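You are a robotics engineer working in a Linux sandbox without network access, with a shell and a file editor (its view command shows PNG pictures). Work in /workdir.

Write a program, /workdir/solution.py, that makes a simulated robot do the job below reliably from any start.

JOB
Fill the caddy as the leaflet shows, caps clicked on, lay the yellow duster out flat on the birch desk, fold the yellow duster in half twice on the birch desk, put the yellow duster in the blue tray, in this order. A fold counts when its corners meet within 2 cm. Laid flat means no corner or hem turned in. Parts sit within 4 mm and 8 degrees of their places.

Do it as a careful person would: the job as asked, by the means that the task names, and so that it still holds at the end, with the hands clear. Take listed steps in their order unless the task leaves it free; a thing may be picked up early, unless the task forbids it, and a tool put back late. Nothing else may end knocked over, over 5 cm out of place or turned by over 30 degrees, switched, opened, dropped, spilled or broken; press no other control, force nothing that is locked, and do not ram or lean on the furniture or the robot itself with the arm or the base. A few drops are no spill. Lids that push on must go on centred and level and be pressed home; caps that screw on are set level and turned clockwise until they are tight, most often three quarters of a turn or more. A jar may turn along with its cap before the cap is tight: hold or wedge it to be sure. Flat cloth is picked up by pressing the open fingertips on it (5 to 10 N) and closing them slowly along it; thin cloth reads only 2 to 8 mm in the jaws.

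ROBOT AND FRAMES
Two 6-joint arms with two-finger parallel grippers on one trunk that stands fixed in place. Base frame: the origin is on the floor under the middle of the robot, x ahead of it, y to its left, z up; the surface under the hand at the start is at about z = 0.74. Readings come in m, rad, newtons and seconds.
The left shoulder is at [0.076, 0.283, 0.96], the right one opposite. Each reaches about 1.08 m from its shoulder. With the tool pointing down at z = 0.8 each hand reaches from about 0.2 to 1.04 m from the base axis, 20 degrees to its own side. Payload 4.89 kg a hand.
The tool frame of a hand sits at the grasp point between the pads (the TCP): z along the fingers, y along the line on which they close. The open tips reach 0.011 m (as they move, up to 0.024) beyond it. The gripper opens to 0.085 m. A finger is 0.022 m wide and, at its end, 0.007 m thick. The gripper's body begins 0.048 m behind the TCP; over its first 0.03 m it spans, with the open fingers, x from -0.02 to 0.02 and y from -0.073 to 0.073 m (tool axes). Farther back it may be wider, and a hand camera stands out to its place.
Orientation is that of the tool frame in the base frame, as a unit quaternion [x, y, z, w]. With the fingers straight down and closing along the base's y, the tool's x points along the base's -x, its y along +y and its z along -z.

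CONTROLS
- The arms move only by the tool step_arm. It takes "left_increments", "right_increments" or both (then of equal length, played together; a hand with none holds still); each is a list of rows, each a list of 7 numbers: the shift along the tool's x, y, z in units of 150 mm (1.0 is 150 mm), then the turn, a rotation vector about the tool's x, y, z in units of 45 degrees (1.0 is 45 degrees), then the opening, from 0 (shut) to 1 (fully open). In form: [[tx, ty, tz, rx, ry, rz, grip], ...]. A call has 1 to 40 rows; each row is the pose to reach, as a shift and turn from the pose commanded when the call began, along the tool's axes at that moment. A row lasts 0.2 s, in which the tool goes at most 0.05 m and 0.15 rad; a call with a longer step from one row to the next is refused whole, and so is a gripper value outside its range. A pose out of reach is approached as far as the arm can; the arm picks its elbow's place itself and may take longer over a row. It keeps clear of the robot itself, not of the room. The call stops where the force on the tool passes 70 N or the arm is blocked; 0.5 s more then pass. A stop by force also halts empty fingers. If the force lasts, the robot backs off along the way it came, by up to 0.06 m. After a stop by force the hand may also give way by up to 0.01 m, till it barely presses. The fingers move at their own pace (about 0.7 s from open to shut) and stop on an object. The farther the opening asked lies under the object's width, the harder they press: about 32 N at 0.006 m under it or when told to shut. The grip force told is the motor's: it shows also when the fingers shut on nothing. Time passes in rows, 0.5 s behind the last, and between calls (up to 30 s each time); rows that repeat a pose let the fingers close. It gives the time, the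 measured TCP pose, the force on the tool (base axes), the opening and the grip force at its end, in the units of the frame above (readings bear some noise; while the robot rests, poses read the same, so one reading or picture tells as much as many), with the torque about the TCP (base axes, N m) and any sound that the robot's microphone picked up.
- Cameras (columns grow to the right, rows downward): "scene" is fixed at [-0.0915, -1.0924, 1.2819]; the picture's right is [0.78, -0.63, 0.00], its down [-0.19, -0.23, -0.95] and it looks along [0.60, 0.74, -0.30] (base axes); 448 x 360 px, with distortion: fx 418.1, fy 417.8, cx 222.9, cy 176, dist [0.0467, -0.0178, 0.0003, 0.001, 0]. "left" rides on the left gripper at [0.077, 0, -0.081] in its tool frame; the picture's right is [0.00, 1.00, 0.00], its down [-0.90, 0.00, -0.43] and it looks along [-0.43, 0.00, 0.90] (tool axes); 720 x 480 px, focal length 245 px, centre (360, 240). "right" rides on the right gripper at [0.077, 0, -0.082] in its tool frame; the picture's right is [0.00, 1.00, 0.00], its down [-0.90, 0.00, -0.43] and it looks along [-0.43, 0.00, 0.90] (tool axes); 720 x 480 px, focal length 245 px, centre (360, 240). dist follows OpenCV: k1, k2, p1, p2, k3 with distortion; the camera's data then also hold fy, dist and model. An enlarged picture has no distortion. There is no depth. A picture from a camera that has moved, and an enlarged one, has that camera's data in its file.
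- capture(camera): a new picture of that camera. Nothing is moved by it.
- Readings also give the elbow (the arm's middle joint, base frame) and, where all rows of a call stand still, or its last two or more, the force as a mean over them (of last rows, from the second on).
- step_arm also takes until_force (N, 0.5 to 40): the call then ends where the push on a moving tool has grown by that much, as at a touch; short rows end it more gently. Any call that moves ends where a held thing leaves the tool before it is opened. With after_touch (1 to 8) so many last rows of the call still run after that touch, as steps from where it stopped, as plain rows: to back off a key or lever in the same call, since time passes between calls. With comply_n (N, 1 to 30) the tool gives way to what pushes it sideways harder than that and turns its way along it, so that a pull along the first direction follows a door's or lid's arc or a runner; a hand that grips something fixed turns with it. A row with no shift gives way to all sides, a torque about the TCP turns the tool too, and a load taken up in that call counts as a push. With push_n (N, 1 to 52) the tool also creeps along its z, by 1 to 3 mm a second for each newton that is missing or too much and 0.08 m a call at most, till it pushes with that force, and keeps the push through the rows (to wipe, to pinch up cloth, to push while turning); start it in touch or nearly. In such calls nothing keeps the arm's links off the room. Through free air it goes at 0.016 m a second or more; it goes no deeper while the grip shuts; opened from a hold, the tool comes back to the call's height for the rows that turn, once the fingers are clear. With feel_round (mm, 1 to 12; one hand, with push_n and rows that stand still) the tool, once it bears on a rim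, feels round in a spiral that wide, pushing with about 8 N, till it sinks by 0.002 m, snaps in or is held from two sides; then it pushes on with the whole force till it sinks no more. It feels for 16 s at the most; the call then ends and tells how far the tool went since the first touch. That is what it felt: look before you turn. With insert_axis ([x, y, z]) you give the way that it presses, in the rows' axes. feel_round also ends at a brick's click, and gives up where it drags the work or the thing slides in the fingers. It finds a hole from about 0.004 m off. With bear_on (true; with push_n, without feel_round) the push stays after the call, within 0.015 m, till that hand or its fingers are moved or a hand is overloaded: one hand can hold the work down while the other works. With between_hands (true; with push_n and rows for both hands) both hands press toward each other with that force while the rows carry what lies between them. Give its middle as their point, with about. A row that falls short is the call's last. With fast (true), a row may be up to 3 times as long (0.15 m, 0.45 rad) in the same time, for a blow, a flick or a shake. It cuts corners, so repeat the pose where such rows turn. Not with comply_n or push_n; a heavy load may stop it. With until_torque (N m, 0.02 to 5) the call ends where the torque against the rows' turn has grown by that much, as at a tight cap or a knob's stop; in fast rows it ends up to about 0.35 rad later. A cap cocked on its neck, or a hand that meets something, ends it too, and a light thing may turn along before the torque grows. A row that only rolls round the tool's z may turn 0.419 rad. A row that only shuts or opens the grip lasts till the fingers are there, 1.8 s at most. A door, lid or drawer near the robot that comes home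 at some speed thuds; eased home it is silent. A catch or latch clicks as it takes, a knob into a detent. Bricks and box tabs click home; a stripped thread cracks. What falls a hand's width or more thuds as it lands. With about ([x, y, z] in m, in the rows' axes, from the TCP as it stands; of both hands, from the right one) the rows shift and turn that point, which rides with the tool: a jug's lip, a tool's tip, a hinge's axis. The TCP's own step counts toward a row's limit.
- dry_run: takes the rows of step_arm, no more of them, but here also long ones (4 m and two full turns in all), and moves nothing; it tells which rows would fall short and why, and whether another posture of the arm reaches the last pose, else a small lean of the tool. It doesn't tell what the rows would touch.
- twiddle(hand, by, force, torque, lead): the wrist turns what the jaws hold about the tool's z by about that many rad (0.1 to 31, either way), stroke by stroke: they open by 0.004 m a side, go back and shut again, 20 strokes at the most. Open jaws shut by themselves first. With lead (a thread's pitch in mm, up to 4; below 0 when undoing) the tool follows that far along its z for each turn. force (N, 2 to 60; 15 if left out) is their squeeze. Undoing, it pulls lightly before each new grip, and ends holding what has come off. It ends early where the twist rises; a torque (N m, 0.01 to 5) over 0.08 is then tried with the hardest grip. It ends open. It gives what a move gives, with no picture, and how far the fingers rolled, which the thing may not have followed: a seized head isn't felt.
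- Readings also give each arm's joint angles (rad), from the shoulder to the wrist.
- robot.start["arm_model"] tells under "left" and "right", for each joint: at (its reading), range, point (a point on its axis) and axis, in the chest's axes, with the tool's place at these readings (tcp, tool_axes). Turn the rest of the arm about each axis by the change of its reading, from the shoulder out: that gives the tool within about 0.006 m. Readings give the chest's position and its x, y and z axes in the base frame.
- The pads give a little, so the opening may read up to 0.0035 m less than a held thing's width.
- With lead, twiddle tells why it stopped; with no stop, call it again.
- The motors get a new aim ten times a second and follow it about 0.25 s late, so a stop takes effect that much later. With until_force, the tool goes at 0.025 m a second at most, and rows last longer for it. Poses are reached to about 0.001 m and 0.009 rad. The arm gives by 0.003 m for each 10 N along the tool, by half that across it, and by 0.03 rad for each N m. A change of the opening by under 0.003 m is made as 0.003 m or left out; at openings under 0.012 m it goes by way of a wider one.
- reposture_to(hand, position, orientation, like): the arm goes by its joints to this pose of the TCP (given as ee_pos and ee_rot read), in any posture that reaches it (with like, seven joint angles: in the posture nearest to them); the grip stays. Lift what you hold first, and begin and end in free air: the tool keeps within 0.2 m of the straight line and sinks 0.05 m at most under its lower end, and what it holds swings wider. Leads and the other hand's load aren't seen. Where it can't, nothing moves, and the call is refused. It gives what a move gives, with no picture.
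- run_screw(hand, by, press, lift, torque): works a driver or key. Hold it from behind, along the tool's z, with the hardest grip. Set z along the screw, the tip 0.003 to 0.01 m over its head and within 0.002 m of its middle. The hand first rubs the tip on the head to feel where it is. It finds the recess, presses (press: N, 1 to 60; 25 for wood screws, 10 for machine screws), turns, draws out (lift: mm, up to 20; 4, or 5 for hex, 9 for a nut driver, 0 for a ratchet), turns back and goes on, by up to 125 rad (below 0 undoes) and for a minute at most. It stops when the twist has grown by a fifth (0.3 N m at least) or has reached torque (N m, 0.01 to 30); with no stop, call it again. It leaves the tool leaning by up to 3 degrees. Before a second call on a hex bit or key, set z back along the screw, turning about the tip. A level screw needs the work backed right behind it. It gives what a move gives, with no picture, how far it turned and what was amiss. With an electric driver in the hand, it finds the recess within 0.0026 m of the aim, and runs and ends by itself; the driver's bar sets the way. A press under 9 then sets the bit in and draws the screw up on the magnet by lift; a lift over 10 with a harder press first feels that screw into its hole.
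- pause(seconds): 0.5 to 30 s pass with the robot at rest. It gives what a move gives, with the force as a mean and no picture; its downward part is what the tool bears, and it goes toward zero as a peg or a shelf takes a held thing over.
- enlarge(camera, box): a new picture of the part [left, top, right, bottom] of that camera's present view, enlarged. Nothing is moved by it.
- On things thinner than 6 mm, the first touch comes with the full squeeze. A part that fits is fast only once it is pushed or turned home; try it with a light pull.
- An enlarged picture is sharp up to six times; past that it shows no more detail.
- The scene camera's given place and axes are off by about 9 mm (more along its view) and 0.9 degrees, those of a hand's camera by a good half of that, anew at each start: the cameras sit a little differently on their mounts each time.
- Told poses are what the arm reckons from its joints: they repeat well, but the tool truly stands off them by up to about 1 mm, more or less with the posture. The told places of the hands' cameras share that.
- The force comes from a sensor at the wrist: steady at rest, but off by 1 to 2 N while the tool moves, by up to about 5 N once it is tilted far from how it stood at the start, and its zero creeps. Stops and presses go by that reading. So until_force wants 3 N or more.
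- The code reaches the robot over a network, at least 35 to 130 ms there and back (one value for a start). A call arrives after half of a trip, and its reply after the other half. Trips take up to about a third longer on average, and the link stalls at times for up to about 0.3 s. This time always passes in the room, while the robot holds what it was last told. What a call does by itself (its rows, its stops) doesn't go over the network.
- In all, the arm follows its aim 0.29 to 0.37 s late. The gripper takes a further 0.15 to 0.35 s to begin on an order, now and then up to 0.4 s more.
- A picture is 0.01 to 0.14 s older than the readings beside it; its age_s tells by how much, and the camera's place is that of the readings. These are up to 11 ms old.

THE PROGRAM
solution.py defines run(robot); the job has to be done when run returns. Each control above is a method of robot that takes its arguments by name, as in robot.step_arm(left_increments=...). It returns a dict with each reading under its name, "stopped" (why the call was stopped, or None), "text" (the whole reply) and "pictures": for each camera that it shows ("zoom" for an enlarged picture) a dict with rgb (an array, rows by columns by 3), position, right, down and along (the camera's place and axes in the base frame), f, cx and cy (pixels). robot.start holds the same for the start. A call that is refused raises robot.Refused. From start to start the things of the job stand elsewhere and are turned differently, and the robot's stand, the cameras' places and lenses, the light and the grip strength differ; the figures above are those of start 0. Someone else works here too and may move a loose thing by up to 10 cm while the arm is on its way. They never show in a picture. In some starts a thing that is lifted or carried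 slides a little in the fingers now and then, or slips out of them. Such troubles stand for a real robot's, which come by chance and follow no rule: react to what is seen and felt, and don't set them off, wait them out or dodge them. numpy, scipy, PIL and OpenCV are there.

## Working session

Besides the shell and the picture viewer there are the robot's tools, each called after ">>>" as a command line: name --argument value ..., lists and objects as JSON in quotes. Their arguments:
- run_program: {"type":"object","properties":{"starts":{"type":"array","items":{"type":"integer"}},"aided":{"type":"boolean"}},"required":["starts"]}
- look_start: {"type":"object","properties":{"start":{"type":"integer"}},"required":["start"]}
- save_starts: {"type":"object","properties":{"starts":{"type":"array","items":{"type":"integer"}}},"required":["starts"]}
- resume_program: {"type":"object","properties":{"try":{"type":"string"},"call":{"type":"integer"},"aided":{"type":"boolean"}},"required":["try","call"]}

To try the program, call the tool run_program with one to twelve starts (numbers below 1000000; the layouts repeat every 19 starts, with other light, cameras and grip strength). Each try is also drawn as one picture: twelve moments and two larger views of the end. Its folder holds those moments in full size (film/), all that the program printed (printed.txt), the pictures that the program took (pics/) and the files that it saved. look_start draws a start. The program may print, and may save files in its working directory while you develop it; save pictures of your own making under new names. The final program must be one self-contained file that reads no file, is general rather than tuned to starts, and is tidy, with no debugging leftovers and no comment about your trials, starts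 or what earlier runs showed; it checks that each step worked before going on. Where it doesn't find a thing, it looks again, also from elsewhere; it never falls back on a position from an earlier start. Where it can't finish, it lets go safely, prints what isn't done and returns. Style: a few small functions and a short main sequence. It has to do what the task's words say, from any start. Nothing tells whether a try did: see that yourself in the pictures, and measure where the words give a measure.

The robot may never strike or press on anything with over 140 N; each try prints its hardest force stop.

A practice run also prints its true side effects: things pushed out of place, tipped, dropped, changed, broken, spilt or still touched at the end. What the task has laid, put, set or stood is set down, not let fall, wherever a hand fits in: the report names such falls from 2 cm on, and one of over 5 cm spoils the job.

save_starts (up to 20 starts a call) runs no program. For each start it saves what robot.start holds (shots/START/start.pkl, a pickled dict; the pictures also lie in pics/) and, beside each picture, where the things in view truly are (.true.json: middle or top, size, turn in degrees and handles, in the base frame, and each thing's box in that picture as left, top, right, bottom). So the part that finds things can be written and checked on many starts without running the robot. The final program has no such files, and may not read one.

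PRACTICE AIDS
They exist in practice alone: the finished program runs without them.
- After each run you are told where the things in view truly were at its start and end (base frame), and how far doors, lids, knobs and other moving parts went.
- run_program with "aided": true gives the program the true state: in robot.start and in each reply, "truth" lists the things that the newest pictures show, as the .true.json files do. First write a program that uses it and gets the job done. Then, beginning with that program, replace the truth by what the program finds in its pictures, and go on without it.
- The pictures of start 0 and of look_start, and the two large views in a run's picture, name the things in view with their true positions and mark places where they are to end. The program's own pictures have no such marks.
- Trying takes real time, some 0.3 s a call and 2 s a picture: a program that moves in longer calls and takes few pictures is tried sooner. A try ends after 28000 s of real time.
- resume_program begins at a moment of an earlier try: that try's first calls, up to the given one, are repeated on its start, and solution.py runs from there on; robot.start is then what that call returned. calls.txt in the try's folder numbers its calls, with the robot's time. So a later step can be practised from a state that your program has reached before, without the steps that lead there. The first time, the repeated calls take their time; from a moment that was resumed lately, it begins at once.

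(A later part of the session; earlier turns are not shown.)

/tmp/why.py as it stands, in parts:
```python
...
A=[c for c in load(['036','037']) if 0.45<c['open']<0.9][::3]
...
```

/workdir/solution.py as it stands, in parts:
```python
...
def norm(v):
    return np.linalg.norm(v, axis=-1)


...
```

>>> run_program --starts '[77,78,79,80,81,82,83,84,85,86,87,88]'

```text
start 77: the program ran to its end; ended at 699 s after 314 calls; force stops 0; side effects: none; picture: runs/045_start77/film.png
truly, at the start (base frame, m): cleaning caddy middle [0.796, 0.475, 0.757], turned -72.0 degrees; mister bottle middle [0.633, 0.56, 0.799], turned 68.0 degrees; swab tube middle [0.689, 0.523, 0.786], turned -56.0 degrees; dusting brush middle [0.657, 0.47, 0.802], turned -92.0 degrees; air blower middle [0.537, 0.572, 0.805], turned -168.0 degrees; mister cap middle [0.674, 0.427, 0.76], turned -66.0 degrees; tube cap middle [0.573, 0.367, 0.756], turned -76.0 degrees; yellow duster middle [0.79, 0.141, 0.76], its own corners [[0.753, 0.119, 0.741], [0.69, 0.188, 0.755], [0.887, 0.141, 0.741], [0.888, 0.072, 0.741]], 24% lying open; birch desk top [0.849, 0.137, 0.74], turned 90.0 degrees; blue tray top [0.68, -0.244, 0.744], turned -88.0 degrees; bottle board middle [0.609, 0.471, 0.754], turned -92.0 degrees; blue tray middle [0.68, -0.244, 0.754], turned -88.0 degrees
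truly, at the end (base frame, m): cleaning caddy middle [0.796, 0.475, 0.757], turned -72.0 degrees; mister bottle middle [0.775, 0.538, 0.798], turned 178.0 degrees; swab tube middle [0.791, 0.49, 0.785], turned 44.0 degrees; dusting brush middle [0.804, 0.451, 0.801], turned 18.0 degrees; air blower middle [0.817, 0.41, 0.804], turned -57.0 degrees; mister cap middle [0.775, 0.538, 0.841], turned -35.0 degrees; tube cap middle [0.791, 0.49, 0.828], turned -57.0 degrees; yellow duster middle [0.683, -0.244, 0.749], its own corners [[0.773, -0.322, 0.745], [0.769, -0.331, 0.747], [0.773, -0.325, 0.749], [0.761, -0.327, 0.753]], 26% lying open; birch desk top [0.849, 0.137, 0.74], turned 90.0 degrees; blue tray top [0.681, -0.244, 0.744], turned -88.0 degrees
Done.

start 78: the program ran to its end; ended at 1062 s after 469 calls; force stops 0; side effects: none; picture: runs/045_start78/film.png
truly, at the start (base frame, m): cleaning caddy middle [0.714, 0.375, 0.757], turned -91.0 degrees; mister bottle middle [0.553, 0.541, 0.759], turned 3.0 degrees; swab tube middle [0.559, 0.375, 0.786], turned -78.0 degrees; dusting brush middle [0.597, 0.362, 0.802], turned -90.0 degrees; air blower middle [0.505, 0.296, 0.805], turned -90.0 degrees; mister cap middle [0.488, 0.411, 0.76], turned -157.0 degrees; tube cap middle [0.468, 0.359, 0.757], turned -62.0 degrees; yellow duster middle [0.645, 0.056, 0.758], its own corners [[0.603, -0.001, 0.741], [0.56, 0.108, 0.757], [0.754, 0.064, 0.741], [0.728, -0.02, 0.741]], 21% lying open; birch desk top [0.799, 0.037, 0.74], turned 90.0 degrees; blue tray top [0.658, -0.371, 0.744], turned -119.0 degrees; bottle board middle [0.549, 0.362, 0.754], turned -90.0 degrees; blue tray middle [0.658, -0.371, 0.754], turned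 -119.0 degrees; caddy leaflet middle [1.034, 0.326, 0.873], turned -86.0 degrees
truly, at the end (base frame, m): cleaning caddy middle [0.714, 0.375, 0.757], turned -91.0 degrees; mister bottle middle [0.715, 0.441, 0.798], turned -61.0 degrees; swab tube middle [0.714, 0.39, 0.785], turned 12.0 degrees; dusting brush middle [0.713, 0.35, 0.801], turned -9.0 degrees; air blower middle [0.712, 0.305, 0.804], turned 0.0 degrees; mister cap middle [0.715, 0.441, 0.841], turned -77.0 degrees; tube cap middle [0.714, 0.39, 0.828], turned 49.0 degrees; yellow duster middle [0.658, -0.376, 0.748], its own corners [[0.691, -0.493, 0.747], [0.69, -0.485, 0.75], [0.686, -0.493, 0.745], [0.692, -0.49, 0.746]], 26% lying open; birch desk top [0.799, 0.037, 0.74], turned 90.0 degrees; blue tray top [0.658, -0.371, 0.744], turned -119.0 degrees
The duster doesn't lie as it should; it is laid out again.
Done.

start 79: the program ran to its end; ended at 921 s after 408 calls; force stops 0; side effects: none; picture: runs/045_start79/film.png
truly, at the start (base frame, m): cleaning caddy middle [0.741, 0.479, 0.757], turned -107.0 degrees; mister bottle middle [0.449, 0.586, 0.759], turned 180.0 degrees; swab tube middle [0.597, 0.491, 0.786], turned 134.0 degrees; dusting brush middle [0.592, 0.41, 0.802], turned -91.0 degrees; air blower middle [0.462, 0.315, 0.805], turned 16.0 degrees; mister cap middle [0.52, 0.437, 0.76], turned 81.0 degrees; tube cap middle [0.467, 0.408, 0.757], turned -17.0 degrees; yellow duster middle [0.657, 0.102, 0.759], its own corners [[0.612, 0.067, 0.741], [0.572, 0.148, 0.774], [0.739, 0.082, 0.741], [0.706, 0.006, 0.747]], 22% lying open; birch desk top [0.799, 0.087, 0.74], turned 90.0 degrees; blue tray top [0.652, -0.296, 0.744], turned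 -69.0 degrees; bottle board middle [0.544, 0.411, 0.754], turned -91.0 degrees; blue tray middle [0.652, -0.296, 0.754], turned -69.0 degrees
truly, at the end (base frame, m): cleaning caddy middle [0.741, 0.479, 0.757], turned -107.0 degrees; mister bottle middle [0.761, 0.541, 0.798], turned -147.0 degrees; swab tube middle [0.745, 0.492, 0.785], turned -166.0 degrees; dusting brush middle [0.734, 0.453, 0.801], turned -21.0 degrees; air blower middle [0.721, 0.411, 0.804], turned 86.0 degrees; mister cap middle [0.761, 0.541, 0.841], turned 151.0 degrees; tube cap middle [0.745, 0.492, 0.828], turned 73.0 degrees; yellow duster middle [0.654, -0.298, 0.748], its own corners [[0.761, -0.35, 0.757], [0.766, -0.337, 0.745], [0.767, -0.339, 0.748], [0.761, -0.351, 0.747]], 26% lying open; birch desk top [0.799, 0.087, 0.74], turned 90.0 degrees; blue tray top [0.652, -0.296, 0.744], turned -69.0 degrees
Done.

start 80: the program ran to its end; ended at 735 s after 344 calls; force stops 0; side effects: none; picture: runs/045_start80/film.png
truly, at the start (base frame, m): cleaning caddy middle [0.754, 0.46, 0.757], turned -87.0 degrees; mister bottle middle [0.583, 0.513, 0.799], turned -31.0 degrees; swab tube middle [0.525, 0.44, 0.786], turned 86.0 degrees; dusting brush middle [0.596, 0.413, 0.802], turned -93.0 degrees; air blower middle [0.502, 0.327, 0.805], turned 85.0 degrees; mister cap middle [0.451, 0.425, 0.757], turned 98.0 degrees; tube cap middle [0.511, 0.524, 0.755], turned 24.0 degrees; yellow duster middle [0.727, 0.098, 0.76], its own corners [[0.671, 0.087, 0.741], [0.625, 0.163, 0.754], [0.813, 0.073, 0.742], [0.78, 0.009, 0.744]], 23% lying open; birch desk top [0.799, 0.087, 0.74], turned 90.0 degrees; blue tray top [0.598, -0.281, 0.744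], turned -97.0 degrees; blue tray middle [0.598, -0.281, 0.754], turned -97.0 degrees; bottle board middle [0.548, 0.416, 0.754], turned -93.0 degrees
truly, at the end (base frame, m): cleaning caddy middle [0.754, 0.46, 0.757], turned -87.0 degrees; mister bottle middle [0.75, 0.527, 0.798], turned 59.0 degrees; swab tube middle [0.753, 0.475, 0.785], turned 176.0 degrees; dusting brush middle [0.756, 0.434, 0.801], turned -3.0 degrees; air blower middle [0.758, 0.39, 0.804], turned 175.0 degrees; mister cap middle [0.75, 0.527, 0.841], turned -172.0 degrees; tube cap middle [0.753, 0.475, 0.828], turned 36.0 degrees; yellow duster middle [0.605, -0.28, 0.748], its own corners [[0.673, -0.38, 0.748], [0.669, -0.371, 0.755], [0.674, -0.381, 0.745], [0.678, -0.374, 0.748]], 26% lying open; birch desk top [0.799, 0.087, 0.74], turned 90.0 degrees; blue tray top [0.598, -0.281, 0.744], turned -97.0 degrees
Done.

start 81: the program ran to its end; ended at 715 s after 318 calls; force stops 0; side effects: none; picture: runs/045_start81/film.png
truly, at the start (base frame, m): cleaning caddy middle [0.732, 0.457, 0.757], turned -76.0 degrees; mister bottle middle [0.69, 0.358, 0.773], turned 84.0 degrees; swab tube middle [0.544, 0.493, 0.786], turned 141.0 degrees; dusting brush middle [0.591, 0.414, 0.802], turned -90.0 degrees; air blower middle [0.56, 0.24, 0.763], turned -173.0 degrees; mister cap middle [0.452, 0.513, 0.757], turned -88.0 degrees; tube cap middle [0.484, 0.444, 0.757], turned 83.0 degrees; yellow duster middle [0.704, 0.097, 0.758], its own corners [[0.645, 0.079, 0.743], [0.601, 0.154, 0.75], [0.784, 0.167, 0.741], [0.769, 0.007, 0.742]], 25% lying open; birch desk top [0.799, 0.087, 0.74], turned 90.0 degrees; blue tray top [0.563, -0.268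, 0.744], turned -97.0 degrees; blue tray middle [0.563, -0.268, 0.754], turned -97.0 degrees; bottle board middle [0.543, 0.414, 0.754], turned -90.0 degrees
truly, at the end (base frame, m): cleaning caddy middle [0.732, 0.457, 0.757], turned -76.0 degrees; mister bottle middle [0.715, 0.522, 0.798], turned 169.0 degrees; swab tube middle [0.728, 0.47, 0.785], turned -119.0 degrees; dusting brush middle [0.738, 0.43, 0.801], turned 10.0 degrees; air blower middle [0.749, 0.389, 0.804], turned -31.0 degrees; mister cap middle [0.715, 0.522, 0.841], turned 41.0 degrees; tube cap middle [0.728, 0.47, 0.828], turned 178.0 degrees; yellow duster middle [0.562, -0.271, 0.748], its own corners [[0.477, -0.351, 0.751], [0.476, -0.344, 0.753], [0.464, -0.341, 0.745], [0.463, -0.341, 0.747]], 27% lying open; birch desk top [0.799, 0.087, 0.74], turned 90.0 degrees; blue tray top [0.563, -0.268, 0.744], turned -97.0 degrees
Done.

start 82: the program ran to its end; ended at 1881 s after 836 calls; force stops 0; side effects: none; picture: runs/045_start82/film.png
truly, at the start (base frame, m): cleaning caddy middle [0.758, 0.46, 0.757], turned 112.0 degrees; mister bottle middle [0.703, 0.37, 0.759], turned 88.0 degrees; swab tube middle [0.553, 0.512, 0.754], turned -173.0 degrees; dusting brush middle [0.597, 0.362, 0.802], turned -90.0 degrees; air blower middle [0.474, 0.311, 0.805], turned -14.0 degrees; mister cap middle [0.53, 0.446, 0.76], turned -17.0 degrees; tube cap middle [0.481, 0.375, 0.757], turned -70.0 degrees; yellow duster middle [0.724, 0.045, 0.76], its own corners [[0.675, 0.017, 0.741], [0.638, 0.107, 0.756], [0.791, 0.02, 0.741], [0.815, -0.056, 0.741]], 22% lying open; blue tray top [0.559, -0.325, 0.744], turned -89.0 degrees; bottle board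 middle [0.549, 0.362, 0.754], turned -90.0 degrees; blue tray middle [0.559, -0.325, 0.754], turned -89.0 degrees
truly, at the end (base frame, m): cleaning caddy middle [0.758, 0.46, 0.757], turned 112.0 degrees; mister bottle middle [0.782, 0.399, 0.798], turned 48.0 degrees; swab tube middle [0.764, 0.449, 0.785], turned -123.0 degrees; dusting brush middle [0.749, 0.485, 0.801], turned -167.0 degrees; air blower middle [0.733, 0.526, 0.804], turned -91.0 degrees; mister cap middle [0.782, 0.399, 0.841], turned -87.0 degrees; tube cap middle [0.764, 0.449, 0.828], turned 170.0 degrees; yellow duster middle [0.637, 0.024, 0.742], its own corners [[0.81, -0.162, 0.745], [0.807, 0.185, 0.747], [0.465, 0.209, 0.746], [0.464, -0.133, 0.741]], 98% lying open; birch desk top [0.799, 0.037, 0.74], turned 90.0 degrees; blue tray top [0.559, -0.325, 0.744], turned -89.0 degrees; caddy leaflet middle [1.052, 0.259, 0.873], turned -86.0 degrees; blue tray middle [0.559, -0.325, 0.754], turned -89.0 degrees; bottle board middle [0.549, 0.362, 0.754], turned -90.0 degrees
The duster doesn't lie as it should; it is laid out again.
Not done: putting the duster away (the duster couldn't be laid flat and folded).

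start 83: the program ran to its end; ended at 732 s after 336 calls; force stops 0; side effects: none; picture: runs/045_start83/film.png
truly, at the start (base frame, m): cleaning caddy middle [0.778, 0.483, 0.757], turned 82.0 degrees; mister bottle middle [0.633, 0.352, 0.799], turned -88.0 degrees; swab tube middle [0.588, 0.4, 0.786], turned -148.0 degrees; dusting brush middle [0.631, 0.418, 0.802], turned -88.0 degrees; air blower middle [0.508, 0.354, 0.805], turned 151.0 degrees; mister cap middle [0.603, 0.48, 0.76], turned -17.0 degrees; tube cap middle [0.528, 0.459, 0.757], turned -33.0 degrees; yellow duster middle [0.747, 0.082, 0.762], its own corners [[0.686, 0.077, 0.754], [0.657, 0.131, 0.747], [0.818, 0.032, 0.758], [0.862, -0.002, 0.742]], 20% lying open; birch desk top [0.849, 0.087, 0.74], turned 90.0 degrees; blue tray top [0.677, -0.312, 0.744], turned -98.0 degrees; bottle board middle [0.583, 0.416, 0.754], turned -88.0 degrees; blue tray middle [0.677, -0.312, 0.754], turned -98.0 degrees
truly, at the end (base frame, m): cleaning caddy middle [0.778, 0.483, 0.757], turned 82.0 degrees; mister bottle middle [0.77, 0.417, 0.798], turned -158.0 degrees; swab tube middle [0.776, 0.47, 0.785], turned 112.0 degrees; dusting brush middle [0.782, 0.508, 0.801], turned 172.0 degrees; air blower middle [0.788, 0.553, 0.804], turned 51.0 degrees; mister cap middle [0.77, 0.417, 0.841], turned -98.0 degrees; tube cap middle [0.776, 0.47, 0.828], turned -134.0 degrees; yellow duster middle [0.684, -0.312, 0.748], its own corners [[0.751, -0.41, 0.753], [0.745, -0.413, 0.748], [0.748, -0.41, 0.749], [0.748, -0.415, 0.752]], 26% lying open; birch desk top [0.849, 0.087, 0.74], turned 90.0 degrees; blue tray top [0.677, -0.312, 0.744], turned -98.0 degrees
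Done.

start 84: the program ran to its end; ended at 745 s after 334 calls; force stops 0; side effects: none; picture: runs/045_start84/film.png
truly, at the start (base frame, m): cleaning caddy middle [0.741, 0.424, 0.757], turned -99.0 degrees; mister bottle middle [0.592, 0.502, 0.799], turned -19.0 degrees; swab tube middle [0.555, 0.403, 0.786], turned -135.0 degrees; dusting brush middle [0.597, 0.412, 0.802], turned -90.0 degrees; air blower middle [0.505, 0.346, 0.805], turned -90.0 degrees; mister cap middle [0.481, 0.536, 0.753], turned -14.0 degrees; tube cap middle [0.645, 0.419, 0.754], turned 15.0 degrees; yellow duster middle [0.71, 0.111, 0.757], its own corners [[0.661, 0.079, 0.741], [0.608, 0.144, 0.755], [0.796, 0.129, 0.741], [0.833, 0.046, 0.741]], 27% lying open; blue tray top [0.625, -0.309, 0.744], turned -80.0 degrees; bottle board middle [0.549, 0.412, 0.754], turned -90.0 degrees; blue tray middle [0.625, -0.309, 0.754], turned -80.0 degrees
truly, at the end (base frame, m): cleaning caddy middle [0.741, 0.424, 0.757], turned -99.0 degrees; mister bottle middle [0.75, 0.489, 0.798], turned 61.0 degrees; swab tube middle [0.744, 0.439, 0.785], turned -55.0 degrees; dusting brush middle [0.736, 0.398, 0.801], turned -10.0 degrees; air blower middle [0.73, 0.355, 0.804], turned -10.0 degrees; mister cap middle [0.75, 0.489, 0.841], turned -83.0 degrees; tube cap middle [0.744, 0.439, 0.828], turned 114.0 degrees; yellow duster middle [0.627, -0.309, 0.748], its own corners [[0.722, -0.378, 0.756], [0.726, -0.377, 0.748], [0.721, -0.389, 0.746], [0.715, -0.388, 0.745]], 27% lying open; birch desk top [0.799, 0.087, 0.74], turned 90.0 degrees; blue tray top [0.625, -0.309, 0.744], turned -80.0 degrees
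Done.

start 85: the program ran to its end; ended at 701 s after 327 calls; force stops 0; side effects: none; picture: runs/045_start85/film.png
truly, at the start (base frame, m): cleaning caddy middle [0.732, 0.553, 0.757], turned -86.0 degrees; mister bottle middle [0.551, 0.519, 0.799], turned -154.0 degrees; swab tube middle [0.494, 0.512, 0.786], turned -96.0 degrees; dusting brush middle [0.594, 0.47, 0.802], turned -87.0 degrees; air blower middle [0.498, 0.291, 0.763], turned -176.0 degrees; mister cap middle [0.457, 0.565, 0.757], turned -24.0 degrees; tube cap middle [0.542, 0.404, 0.757], turned -18.0 degrees; yellow duster middle [0.639, 0.152, 0.759], its own corners [[0.591, 0.136, 0.743], [0.539, 0.202, 0.741], [0.748, 0.132, 0.749], [0.713, 0.05, 0.741]], 21% lying open; birch desk top [0.799, 0.137, 0.74], turned 90.0 degrees; blue tray top [0.588, -0.255, 0.744], turned -68.0 degrees; blue tray middle [0.588, -0.255, 0.754], turned -68.0 degrees; bottle board middle [0.546, 0.467, 0.754], turned -87.0 degrees
truly, at the end (base frame, m): cleaning caddy middle [0.732, 0.553, 0.757], turned -86.0 degrees; mister bottle middle [0.727, 0.62, 0.798], turned -62.0 degrees; swab tube middle [0.731, 0.568, 0.785], turned -6.0 degrees; dusting brush middle [0.734, 0.527, 0.801], turned 3.0 degrees; air blower middle [0.737, 0.484, 0.804], turned -45.0 degrees; mister cap middle [0.727, 0.62, 0.841], turned 116.0 degrees; tube cap middle [0.731, 0.568, 0.828], turned 73.0 degrees; yellow duster middle [0.591, -0.263, 0.748], its own corners [[0.544, -0.366, 0.753], [0.53, -0.367, 0.752], [0.535, -0.37, 0.752], [0.544, -0.369, 0.751]], 27% lying open; birch desk top [0.799, 0.137, 0.74], turned 90.0 degrees; blue tray top [0.588, -0.255, 0.744], turned -68.0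 degrees
Done.

start 86: the program ran to its end; ended at 946 s after 424 calls; force stops 0; side effects: none; picture: runs/045_start86/film.png
truly, at the start (base frame, m): cleaning caddy middle [0.795, 0.317, 0.757], turned -61.0 degrees; mister bottle middle [0.647, 0.246, 0.799], turned -90.0 degrees; swab tube middle [0.627, 0.35, 0.786], turned -4.0 degrees; dusting brush middle [0.647, 0.312, 0.802], turned -90.0 degrees; air blower middle [0.53, 0.251, 0.805], turned 28.0 degrees; mister cap middle [0.605, 0.398, 0.76], turned 3.0 degrees; tube cap middle [0.518, 0.413, 0.755], turned -18.0 degrees; yellow duster middle [0.685, -0.008, 0.758], its own corners [[0.647, -0.037, 0.742], [0.593, 0.042, 0.766], [0.789, 0.005, 0.741], [0.77, -0.095, 0.741]], 23% lying open; birch desk top [0.849, -0.013, 0.74], turned 90.0 degrees; blue tray top [0.624, -0.38, 0.744], turned -88.0 degrees; bottle board middle [0.599, 0.312, 0.754], turned -90.0 degrees; blue tray middle [0.624, -0.38, 0.754], turned -88.0 degrees; caddy leaflet middle [1.04, 0.296, 0.873], turned -79.0 degrees
truly, at the end (base frame, m): cleaning caddy middle [0.795, 0.317, 0.757], turned -61.0 degrees; mister bottle middle [0.763, 0.375, 0.798], turned 63.0 degrees; swab tube middle [0.788, 0.331, 0.785], turned 150.0 degrees; dusting brush middle [0.808, 0.295, 0.801], turned 30.0 degrees; air blower middle [0.831, 0.256, 0.804], turned 149.0 degrees; mister cap middle [0.763, 0.375, 0.841], turned 123.0 degrees; tube cap middle [0.788, 0.331, 0.828], turned 151.0 degrees; yellow duster middle [0.628, -0.378, 0.75], its own corners [[0.714, -0.46, 0.753], [0.712, -0.452, 0.754], [0.708, -0.468, 0.745], [0.714, -0.459, 0.746]], 25% lying open; birch desk top [0.849, -0.013, 0.74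], turned 90.0 degrees; blue tray top [0.624, -0.38, 0.744], turned -88.0 degrees
Done.

start 87: the program ran to its end; ended at 1740 s after 765 calls; force stops 0; side effects: none; picture: runs/045_start87/film.png
truly, at the start (base frame, m): cleaning caddy middle [0.734, 0.475, 0.757], turned -109.0 degrees; mister bottle middle [0.577, 0.399, 0.799], turned -86.0 degrees; swab tube middle [0.598, 0.542, 0.786], turned 33.0 degrees; dusting brush middle [0.573, 0.465, 0.802], turned -86.0 degrees; air blower middle [0.474, 0.386, 0.805], turned -53.0 degrees; mister cap middle [0.473, 0.524, 0.76], turned -86.0 degrees; tube cap middle [0.477, 0.458, 0.757], turned -86.0 degrees; yellow duster middle [0.726, 0.153, 0.759], its own corners [[0.697, 0.111, 0.741], [0.615, 0.175, 0.755], [0.832, 0.152, 0.743], [0.86, 0.092, 0.741]], 21% lying open; birch desk top [0.799, 0.137, 0.74], turned 90.0 degrees; blue tray top [0.598, -0.232, 0.744], turned -95.0 degrees; bottle board middle [0.525, 0.461, 0.754], turned -86.0 degrees; blue tray middle [0.598, -0.232, 0.754], turned -95.0 degrees; caddy leaflet middle [1.042, 0.376, 0.873], turned -94.0 degrees
truly, at the end (base frame, m): cleaning caddy middle [0.734, 0.475, 0.757], turned -109.0 degrees; mister bottle middle [0.755, 0.538, 0.798], turned 15.0 degrees; swab tube middle [0.738, 0.488, 0.785], turned 104.0 degrees; dusting brush middle [0.725, 0.45, 0.801], turned -16.0 degrees; air blower middle [0.711, 0.409, 0.804], turned 17.0 degrees; mister cap middle [0.755, 0.538, 0.841], turned -15.0 degrees; tube cap middle [0.738, 0.488, 0.828], turned -56.0 degrees; yellow duster middle [0.6, -0.231, 0.748], its own corners [[0.67, -0.325, 0.754], [0.678, -0.323, 0.747], [0.672, -0.327, 0.747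], [0.682, -0.318, 0.746]], 26% lying open; birch desk top [0.799, 0.137, 0.74], turned 90.0 degrees; blue tray top [0.598, -0.232, 0.744], turned -95.0 degrees
The duster doesn't lie as it should; it is laid out again.
The duster doesn't lie as it should; it is laid out again.
Done.

start 88: the program ran to its end; ended at 1613 s after 684 calls; force stops 0; side effects: none; picture: runs/045_start88/film.png
truly, at the start (base frame, m): cleaning caddy middle [0.735, 0.439, 0.757], turned -67.0 degrees; mister bottle middle [0.58, 0.345, 0.799], turned -85.0 degrees; swab tube middle [0.599, 0.498, 0.786], turned 39.0 degrees; dusting brush middle [0.574, 0.411, 0.802], turned -85.0 degrees; air blower middle [0.538, 0.476, 0.805], turned 102.0 degrees; mister cap middle [0.493, 0.323, 0.76], turned -165.0 degrees; tube cap middle [0.495, 0.387, 0.757], turned 82.0 degrees; yellow duster middle [0.669, 0.114, 0.76], its own corners [[0.643, 0.067, 0.741], [0.56, 0.132, 0.748], [0.766, 0.116, 0.743], [0.782, 0.058, 0.756]], 21% lying open; birch desk top [0.799, 0.087, 0.74], turned 90.0 degrees; blue tray top [0.604, -0.276, 0.744], turned -80.0 degrees; blue tray middle [0.604, -0.276, 0.754], turned -80.0 degrees; bottle board middle [0.526, 0.406, 0.754], turned -85.0 degrees; caddy leaflet middle [1.04, 0.338, 0.873], turned -86.0 degrees
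truly, at the end (base frame, m): cleaning caddy middle [0.735, 0.439, 0.757], turned -67.0 degrees; mister bottle middle [0.708, 0.499, 0.798], turned 55.0 degrees; swab tube middle [0.729, 0.452, 0.785], turned 149.0 degrees; dusting brush middle [0.745, 0.415, 0.801], turned 29.0 degrees; air blower middle [0.762, 0.376, 0.804], turned -146.0 degrees; mister cap middle [0.708, 0.499, 0.841], turned -55.0 degrees; tube cap middle [0.729, 0.452, 0.828], turned -168.0 degrees; yellow duster middle [0.604, -0.277, 0.749], its own corners [[0.703, -0.343, 0.75], [0.698, -0.347, 0.75], [0.697, -0.351, 0.756], [0.703, -0.344, 0.746]], 26% lying open; birch desk top [0.799, 0.087, 0.74], turned 90.0 degrees; blue tray top [0.604, -0.276, 0.744], turned -80.0 degrees
The duster doesn't lie as it should; it is laid out again.
Done.
```

```bash
cd /workdir; cat > /tmp/judge.py <<'EOF'
import numpy as np
R={77:([0.796,0.475],-72,[[0.775,0.538],[0.791,0.49],[0.804,0.451],[0.817,0.41]],[[0.773,-0.322,0.745],[0.769,-0.331,0.747],[0.773,-0.325,0.749],[0.761,-0.327,0.753]],[0.681,-0.244],-88),
78:([0.714,0.375],-91,[[0.715,0.441],[0.714,0.39],[0.713,0.35],[0.712,0.305]],[[0.691,-0.493,0.747],[0.69,-0.485,0.75],[0.686,-0.493,0.745],[0.692,-0.49,0.746]],[0.658,-0.371],-119),
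79:([0.741,0.479],-107,[[0.761,0.541],[0.745,0.492],[0.734,0.453],[0.721,0.411]],[[0.761,-0.35,0.757],[0.766,-0.337,0.745],[0.767,-0.339,0.748],[0.761,-0.351,0.747]],[0.652,-0.296],-69),
80:([0.754,0.46],-87,[[0.75,0.527],[0.753,0.475],[0.756,0.434],[0.758,0.39]],[[0.673,-0.38,0.748],[0.669,-0.371,0.755],[0.674,-0.381,0.745],[0.678,-0.374,0.748]],[0.598,-0.281],-97),
81:([0.732,0.457],-76,[[0.715,0.522],[0.728,0.47],[0.738,0.43],[0.749,0.389]],[[0.477,-0.351,0.751],[0.476,-0.344,0.753],[0.464,-0.341,0.745],[0.463,-0.341,0.747]],[0.563,-0.268],-97),
82:([0.758,0.46],112,[[0.782,0.399],[0.764,0.449],[0.749,0.485],[0.733,0.526]],[[0.81,-0.162,0.745],[0.807,0.185,0.747],[0.465,0.209,0.746],[0.464,-0.133,0.741]],[0.559,-0.325],-89),
83:([0.778,0.483],82,[[0.77,0.417],[0.776,0.47],[0.782,0.508],[0.788,0.553]],[[0.751,-0.41,0.753],[0.745,-0.413,0.748],[0.748,-0.41,0.749],[0.748,-0.415,0.752]],[0.677,-0.312],-98),
84:([0.741,0.424],-99,[[0.75,0.489],[0.744,0.439],[0.736,0.398],[0.73,0.355]],[[0.722,-0.378,0.756],[0.726,-0.377,0.748],[0.721,-0.389,0.746],[0.715,-0.388,0.745]],[0.625,-0.309],-80),
85:([0.732,0.553],-86,[[0.727,0.62],[0.731,0.568],[0.734,0.527],[0.737,0.484]],[[0.544,-0.366,0.753],[0.53,-0.367,0.752],[0.535,-0.37,0.752],[0.544,-0.369,0.751]],[0.588,-0.255],-68),
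86:([0.795,0.317],-61,[[0.763,0.375],[0.788,0.331],[0.808,0.295],[0.831,0.256]],[[0.714,-0.46,0.753],[0.712,-0.452,0.754],[0.708,-0.468,0.745],[0.714,-0.459,0.746]],[0.624,-0.38],-88),
87:([0.734,0.475],-109,[[0.755,0.538],[0.738,0.488],[0.725,0.45],[0.711,0.409]],[[0.67,-0.325,0.754],[0.678,-0.323,0.747],[0.672,-0.327,0.747],[0.682,-0.318,0.746]],[0.598,-0.232],-95),
88:([0.735,0.439],-67,[[0.708,0.499],[0.729,0.452],[0.745,0.415],[0.762,0.376]],[[0.703,-0.343,0.75],[0.698,-0.347,0.75],[0.697,-0.351,0.756],[0.703,-0.344,0.746]],[0.604,-0.276],-80)}
for s,(c,y,P,C,t,ty) in R.items():
    u=np.array([np.cos(np.radians(y)),np.sin(np.radians(y))]); off=np.linalg.norm(np.array(P)-c-np.outer([-.066,-.014,.026,.07],u),axis=1)
    C=np.array(C); a=np.radians(ty); A=np.array([[np.cos(a),np.sin(a)],[-np.sin(a),np.cos(a)]])
    print(s,'parts off mm',np.round(off*1e3,1),'corner spread mm',round(1e3*np.linalg.norm(C[:,None]-C,axis=2).max(),1),'from tray middle mm',round(1e3*abs((C[:,:2]-t)@A.T).max()))
EOF
python3 /tmp/judge.py; cmp solution.py old/final_045.py && echo same; ls runs/045_start82 | head; ls runs/045_start82/pics | wc -l; tail -5 runs/045_start82/calls.txt | cut -c1-200
```

```text
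77 parts off mm [0.6 1.8 0.7 1.7] corner spread mm 15.3 from tray middle mm 90
78 parts off mm [0.2 1.  1.1 0.8] corner spread mm 10.2 from tray middle mm 93
79 parts off mm [1.3 0.4 1.3 1.2] corner spread mm 18.4 from tray middle mm 92
80 parts off mm [1.2 1.1 0.6 0.3] corner spread mm 15.0 from tray middle mm 91
81 parts off mm [1.4 0.8 1.8 0.1] corner spread mm 17.7 from tray middle mm 93
82 parts off mm [0.7 2.1 1.2 1.6] corner spread mm 506.6 from tray middle mm 536
83 parts off mm [1.3 0.9 0.8 0.7] corner spread mm 8.4 from tray middle mm 92
84 parts off mm [1.3 1.4 1.  0.1] corner spread mm 16.4 from tray middle mm 95
85 parts off mm [1.2 1.  0.2 0.8] corner spread mm 14.2 from tray middle mm 96
86 parts off mm [0.3 1.8 0.8 2.1] corner spread mm 18.8 from tray middle mm 91
87 parts off mm [0.8 0.6 0.7 0.3] corner spread mm 16.0 from tray middle mm 91
88 parts off mm [1.4 0.5 0.2 1.5] corner spread mm 13.6 from tray middle mm 90
same
calls.txt
film
film.png
pics
printed.txt
solution.py
276
832 1870.6 s step_arm
833 1873.6 s step_arm
834 1875.7 s step_arm
835 1879.5 s step_arm
836 1881.3 s step_arm
```

View /workdir/runs/045_start82/film.png

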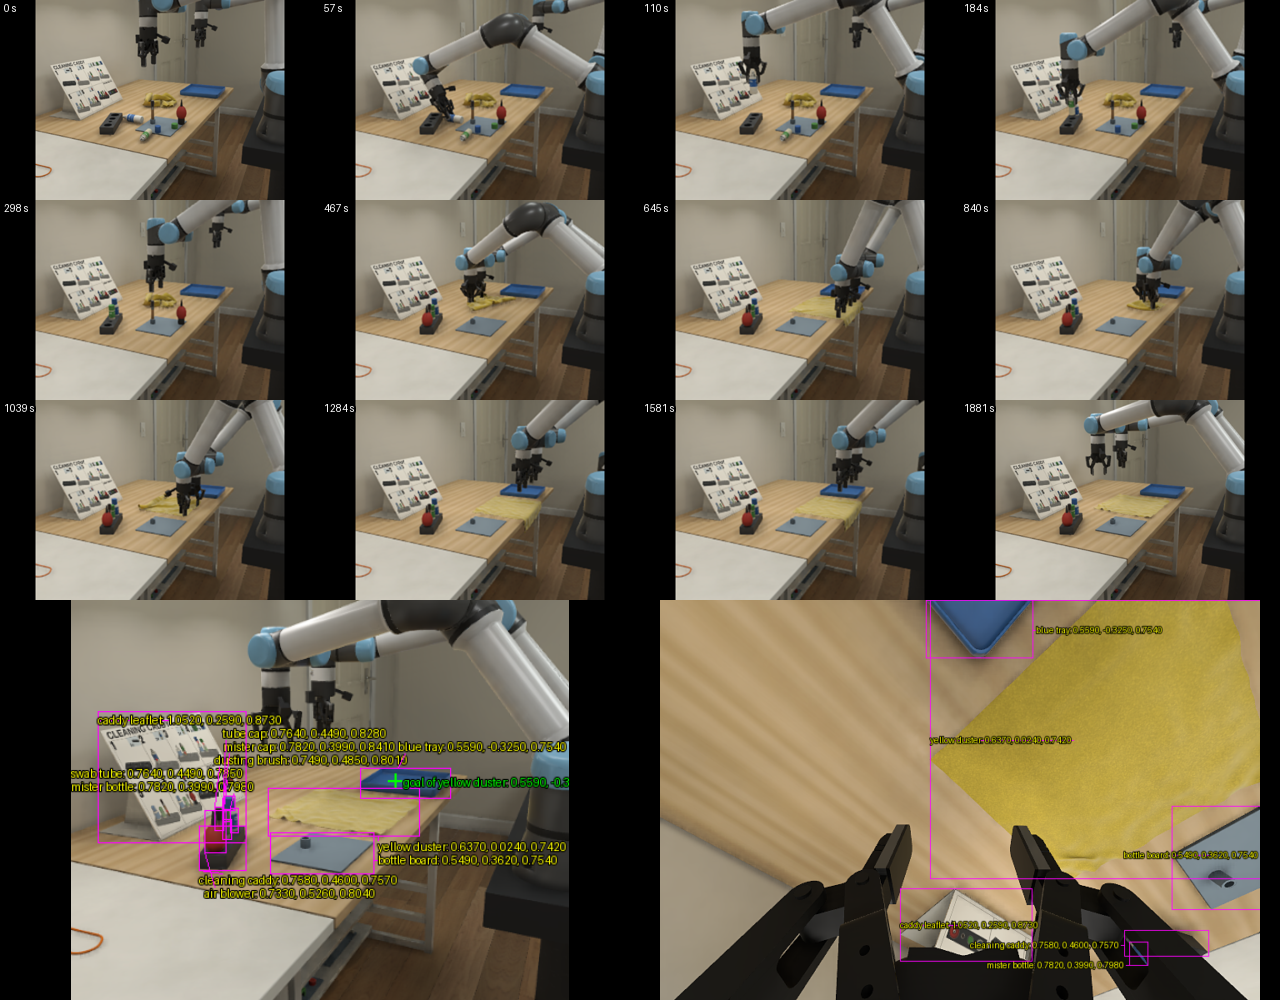

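```bash
cd /workdir; python3 - <<'EOF'
import glob,cv2,numpy as np,os,re
fs=sorted(glob.glob('runs/045_start82/pics/*.png'),key=lambda f:int(re.match(r'\d+',os.path.basename(f))[0]))
print(len(fs),[os.path.basename(f) for f in fs[-5:]])
T={int(l.split()[0]):l.split()[1] for l in open('runs/045_start82/calls.txt') if l.split() and l.split()[0].isdigit()}
fs=fs[-72:]
ims=[]
for f in fs:
    im=cv2.resize(cv2.imread(f),(216,144)); k=int(re.match(r'\d+',os.path.basename(f))[0]); cv2.putText(im,f'{k} {T.get(k,"")}',(3,12),0,0.4,(0,0,255),1); ims.append(im)
cv2.imwrite('view/m82.png',np.vstack([np.hstack(ims[i:i+8]) for i in range(0,72,8)]))
ims=[]
for s in range(77,89):
    im=cv2.imread(f'runs/045_start{s}/film.png'); a=cv2.resize(im[600:1000,640:1280],(400,250)); cv2.putText(a,str(s),(5,20),0,0.7,(0,0,255),2)
    fs=sorted(glob.glob(f'runs/045_start{s}/pics/*.png'),key=lambda f:int(re.match(r'\d+',os.path.basename(f))[0]))
    a=cv2.resize(cv2.imread(fs[-1]),(400,267)); cv2.putText(a,str(s),(5,20),0,0.7,(0,0,255),2); ims.append(a)
cv2.imwrite('view/ends.png',np.vstack([np.hstack(ims[i:i+4]) for i in range(0,12,4)]))
EOF
head -3 runs/045_start82/calls.txt; grep -c . runs/045_start*/calls.txt | head -3; grep -h -v "step_arm$\|enlarge$\|capture$" runs/045_start*/calls.txt | head
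```

```text
138 ['855_zoom.png', '861_zoom.png', '873_zoom.png', '879_zoom.png', '892_zoom.png']
1 2.0 s step_arm
2 3.3 s step_arm
3 3.4 s enlarge
runs/045_start77/calls.txt:314
runs/045_start78/calls.txt:469
runs/045_start79/calls.txt:408
```

View /workdir/view/m82.png

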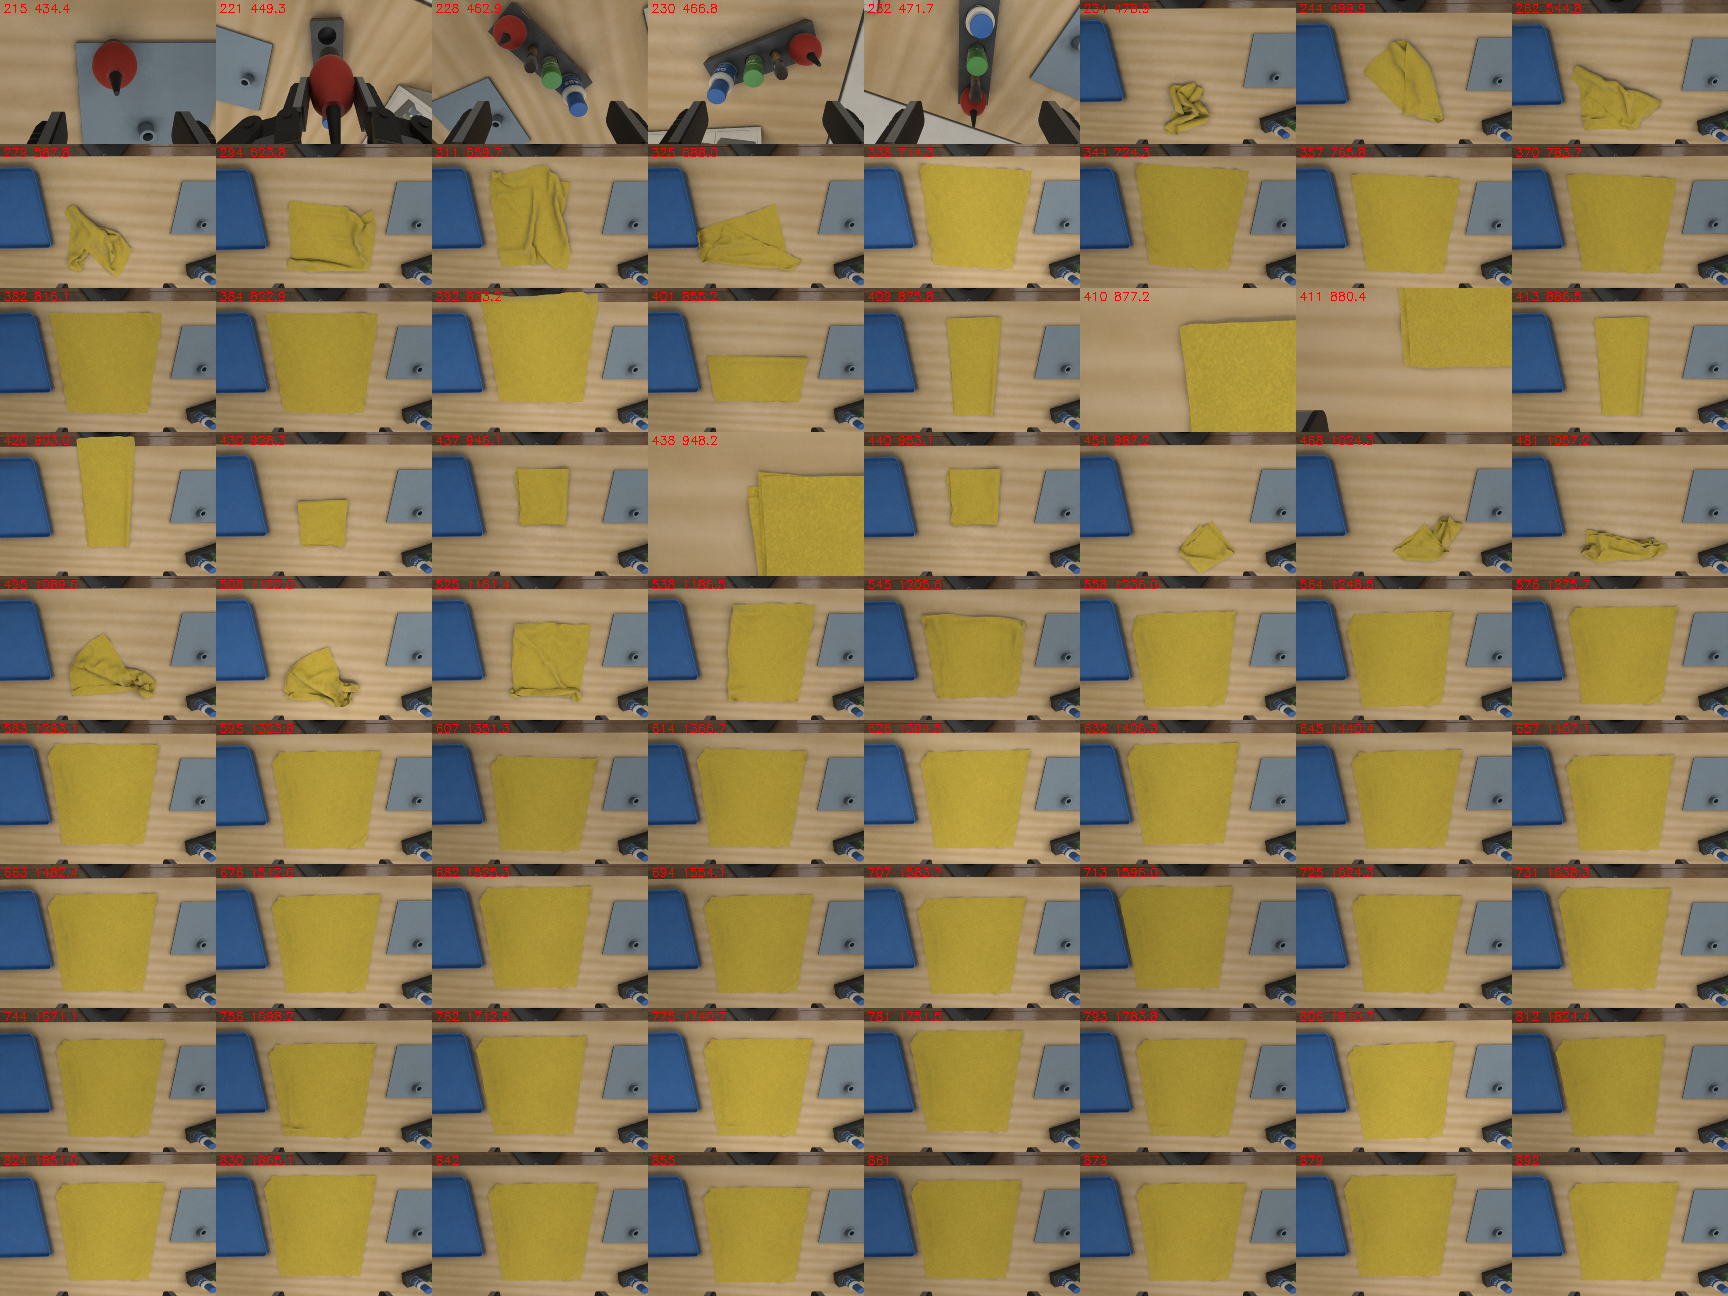

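View /workdir/view/ends.png

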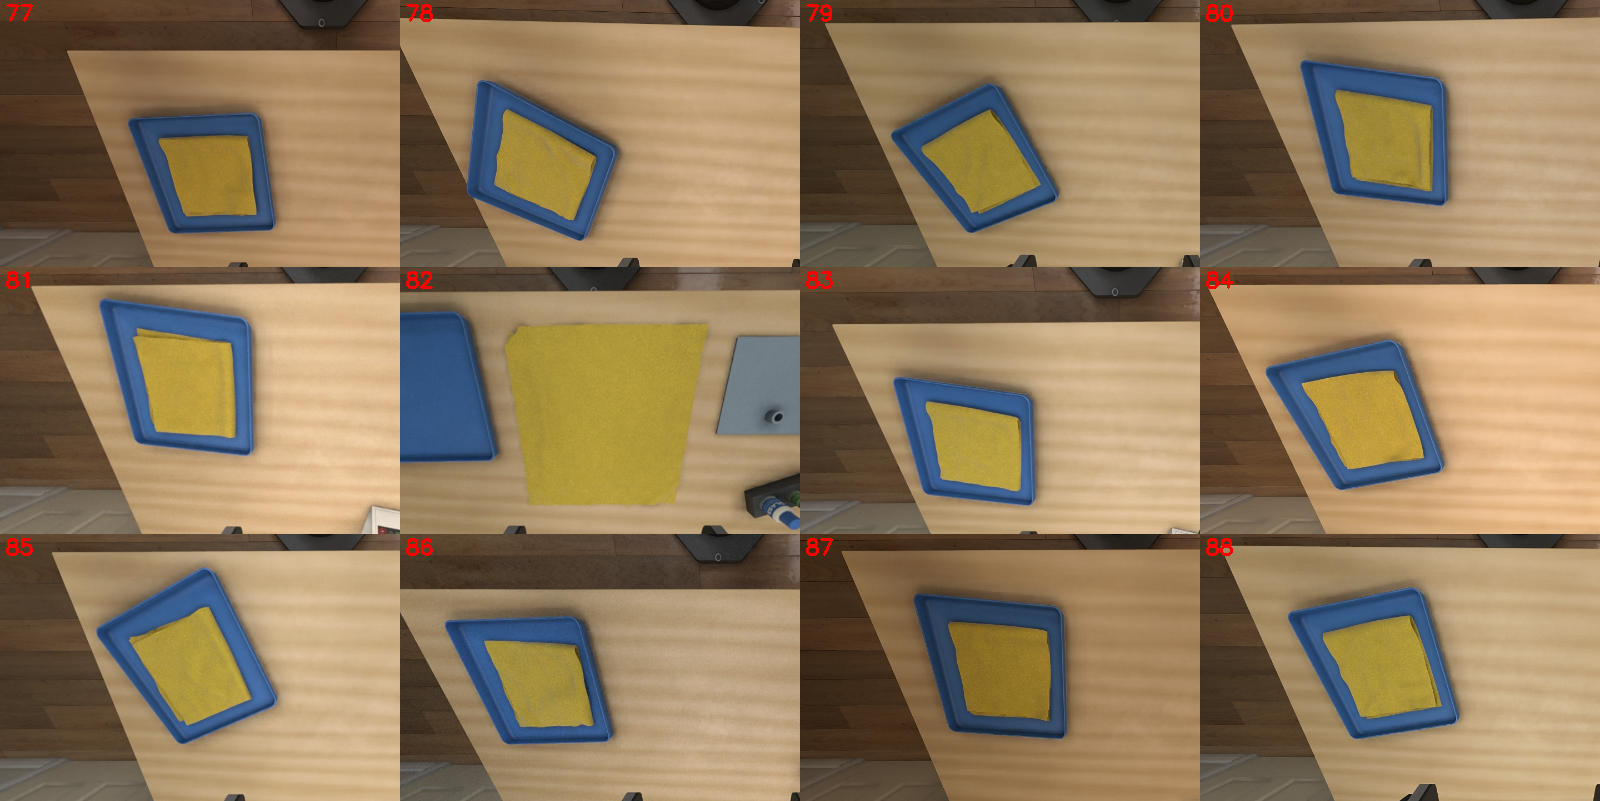

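```bash
cd /workdir; python3 - <<'EOF'
import glob,cv2,numpy as np,os,re
ims=[]
for s in range(77,89):
    fs=sorted(glob.glob(f'runs/045_start{s}/pics/*.png'),key=lambda f:int(re.match(r'\d+',os.path.basename(f))[0]))
    best=None
    for f in fs[::-1]:
        im=cv2.imread(f); h=cv2.cvtColor(im,cv2.COLOR_BGR2HSV); m=((h[...,0]>20)&(h[...,0]<35)&(h[...,1]>140)).astype(np.uint8)
        c=cv2.findContours(cv2.morphologyEx(m,cv2.MORPH_OPEN,np.ones((5,5))),0,1)[0]
        if not c: continue
        c=max(c,key=cv2.contourArea); x,y,w,hh=cv2.boundingRect(c); H,W=m.shape
        if cv2.contourArea(c)>0.25*H*W and x>5 and x+w<W-5 and y>0.11*H and y+hh<H-3 and w>0.4*W: best=f; break
    if best is None: print(s,'none'); ims.append(np.zeros((400,420,3),np.uint8)); continue
    a=cv2.resize(im[max(0,y-25):y+hh+25,max(0,x-25):x+w+25],(420,400)); cv2.putText(a,f'{s} {os.path.basename(best)[:3]}/{os.path.basename(fs[-1])[:3]}',(130,200),0,0.7,(0,0,255),2); ims.append(a)
cv2.imwrite('view/flats.png',np.vstack([np.hstack(ims[i:i+4]) for i in range(0,12,4)]))
EOF
```

```text
(no output)
```

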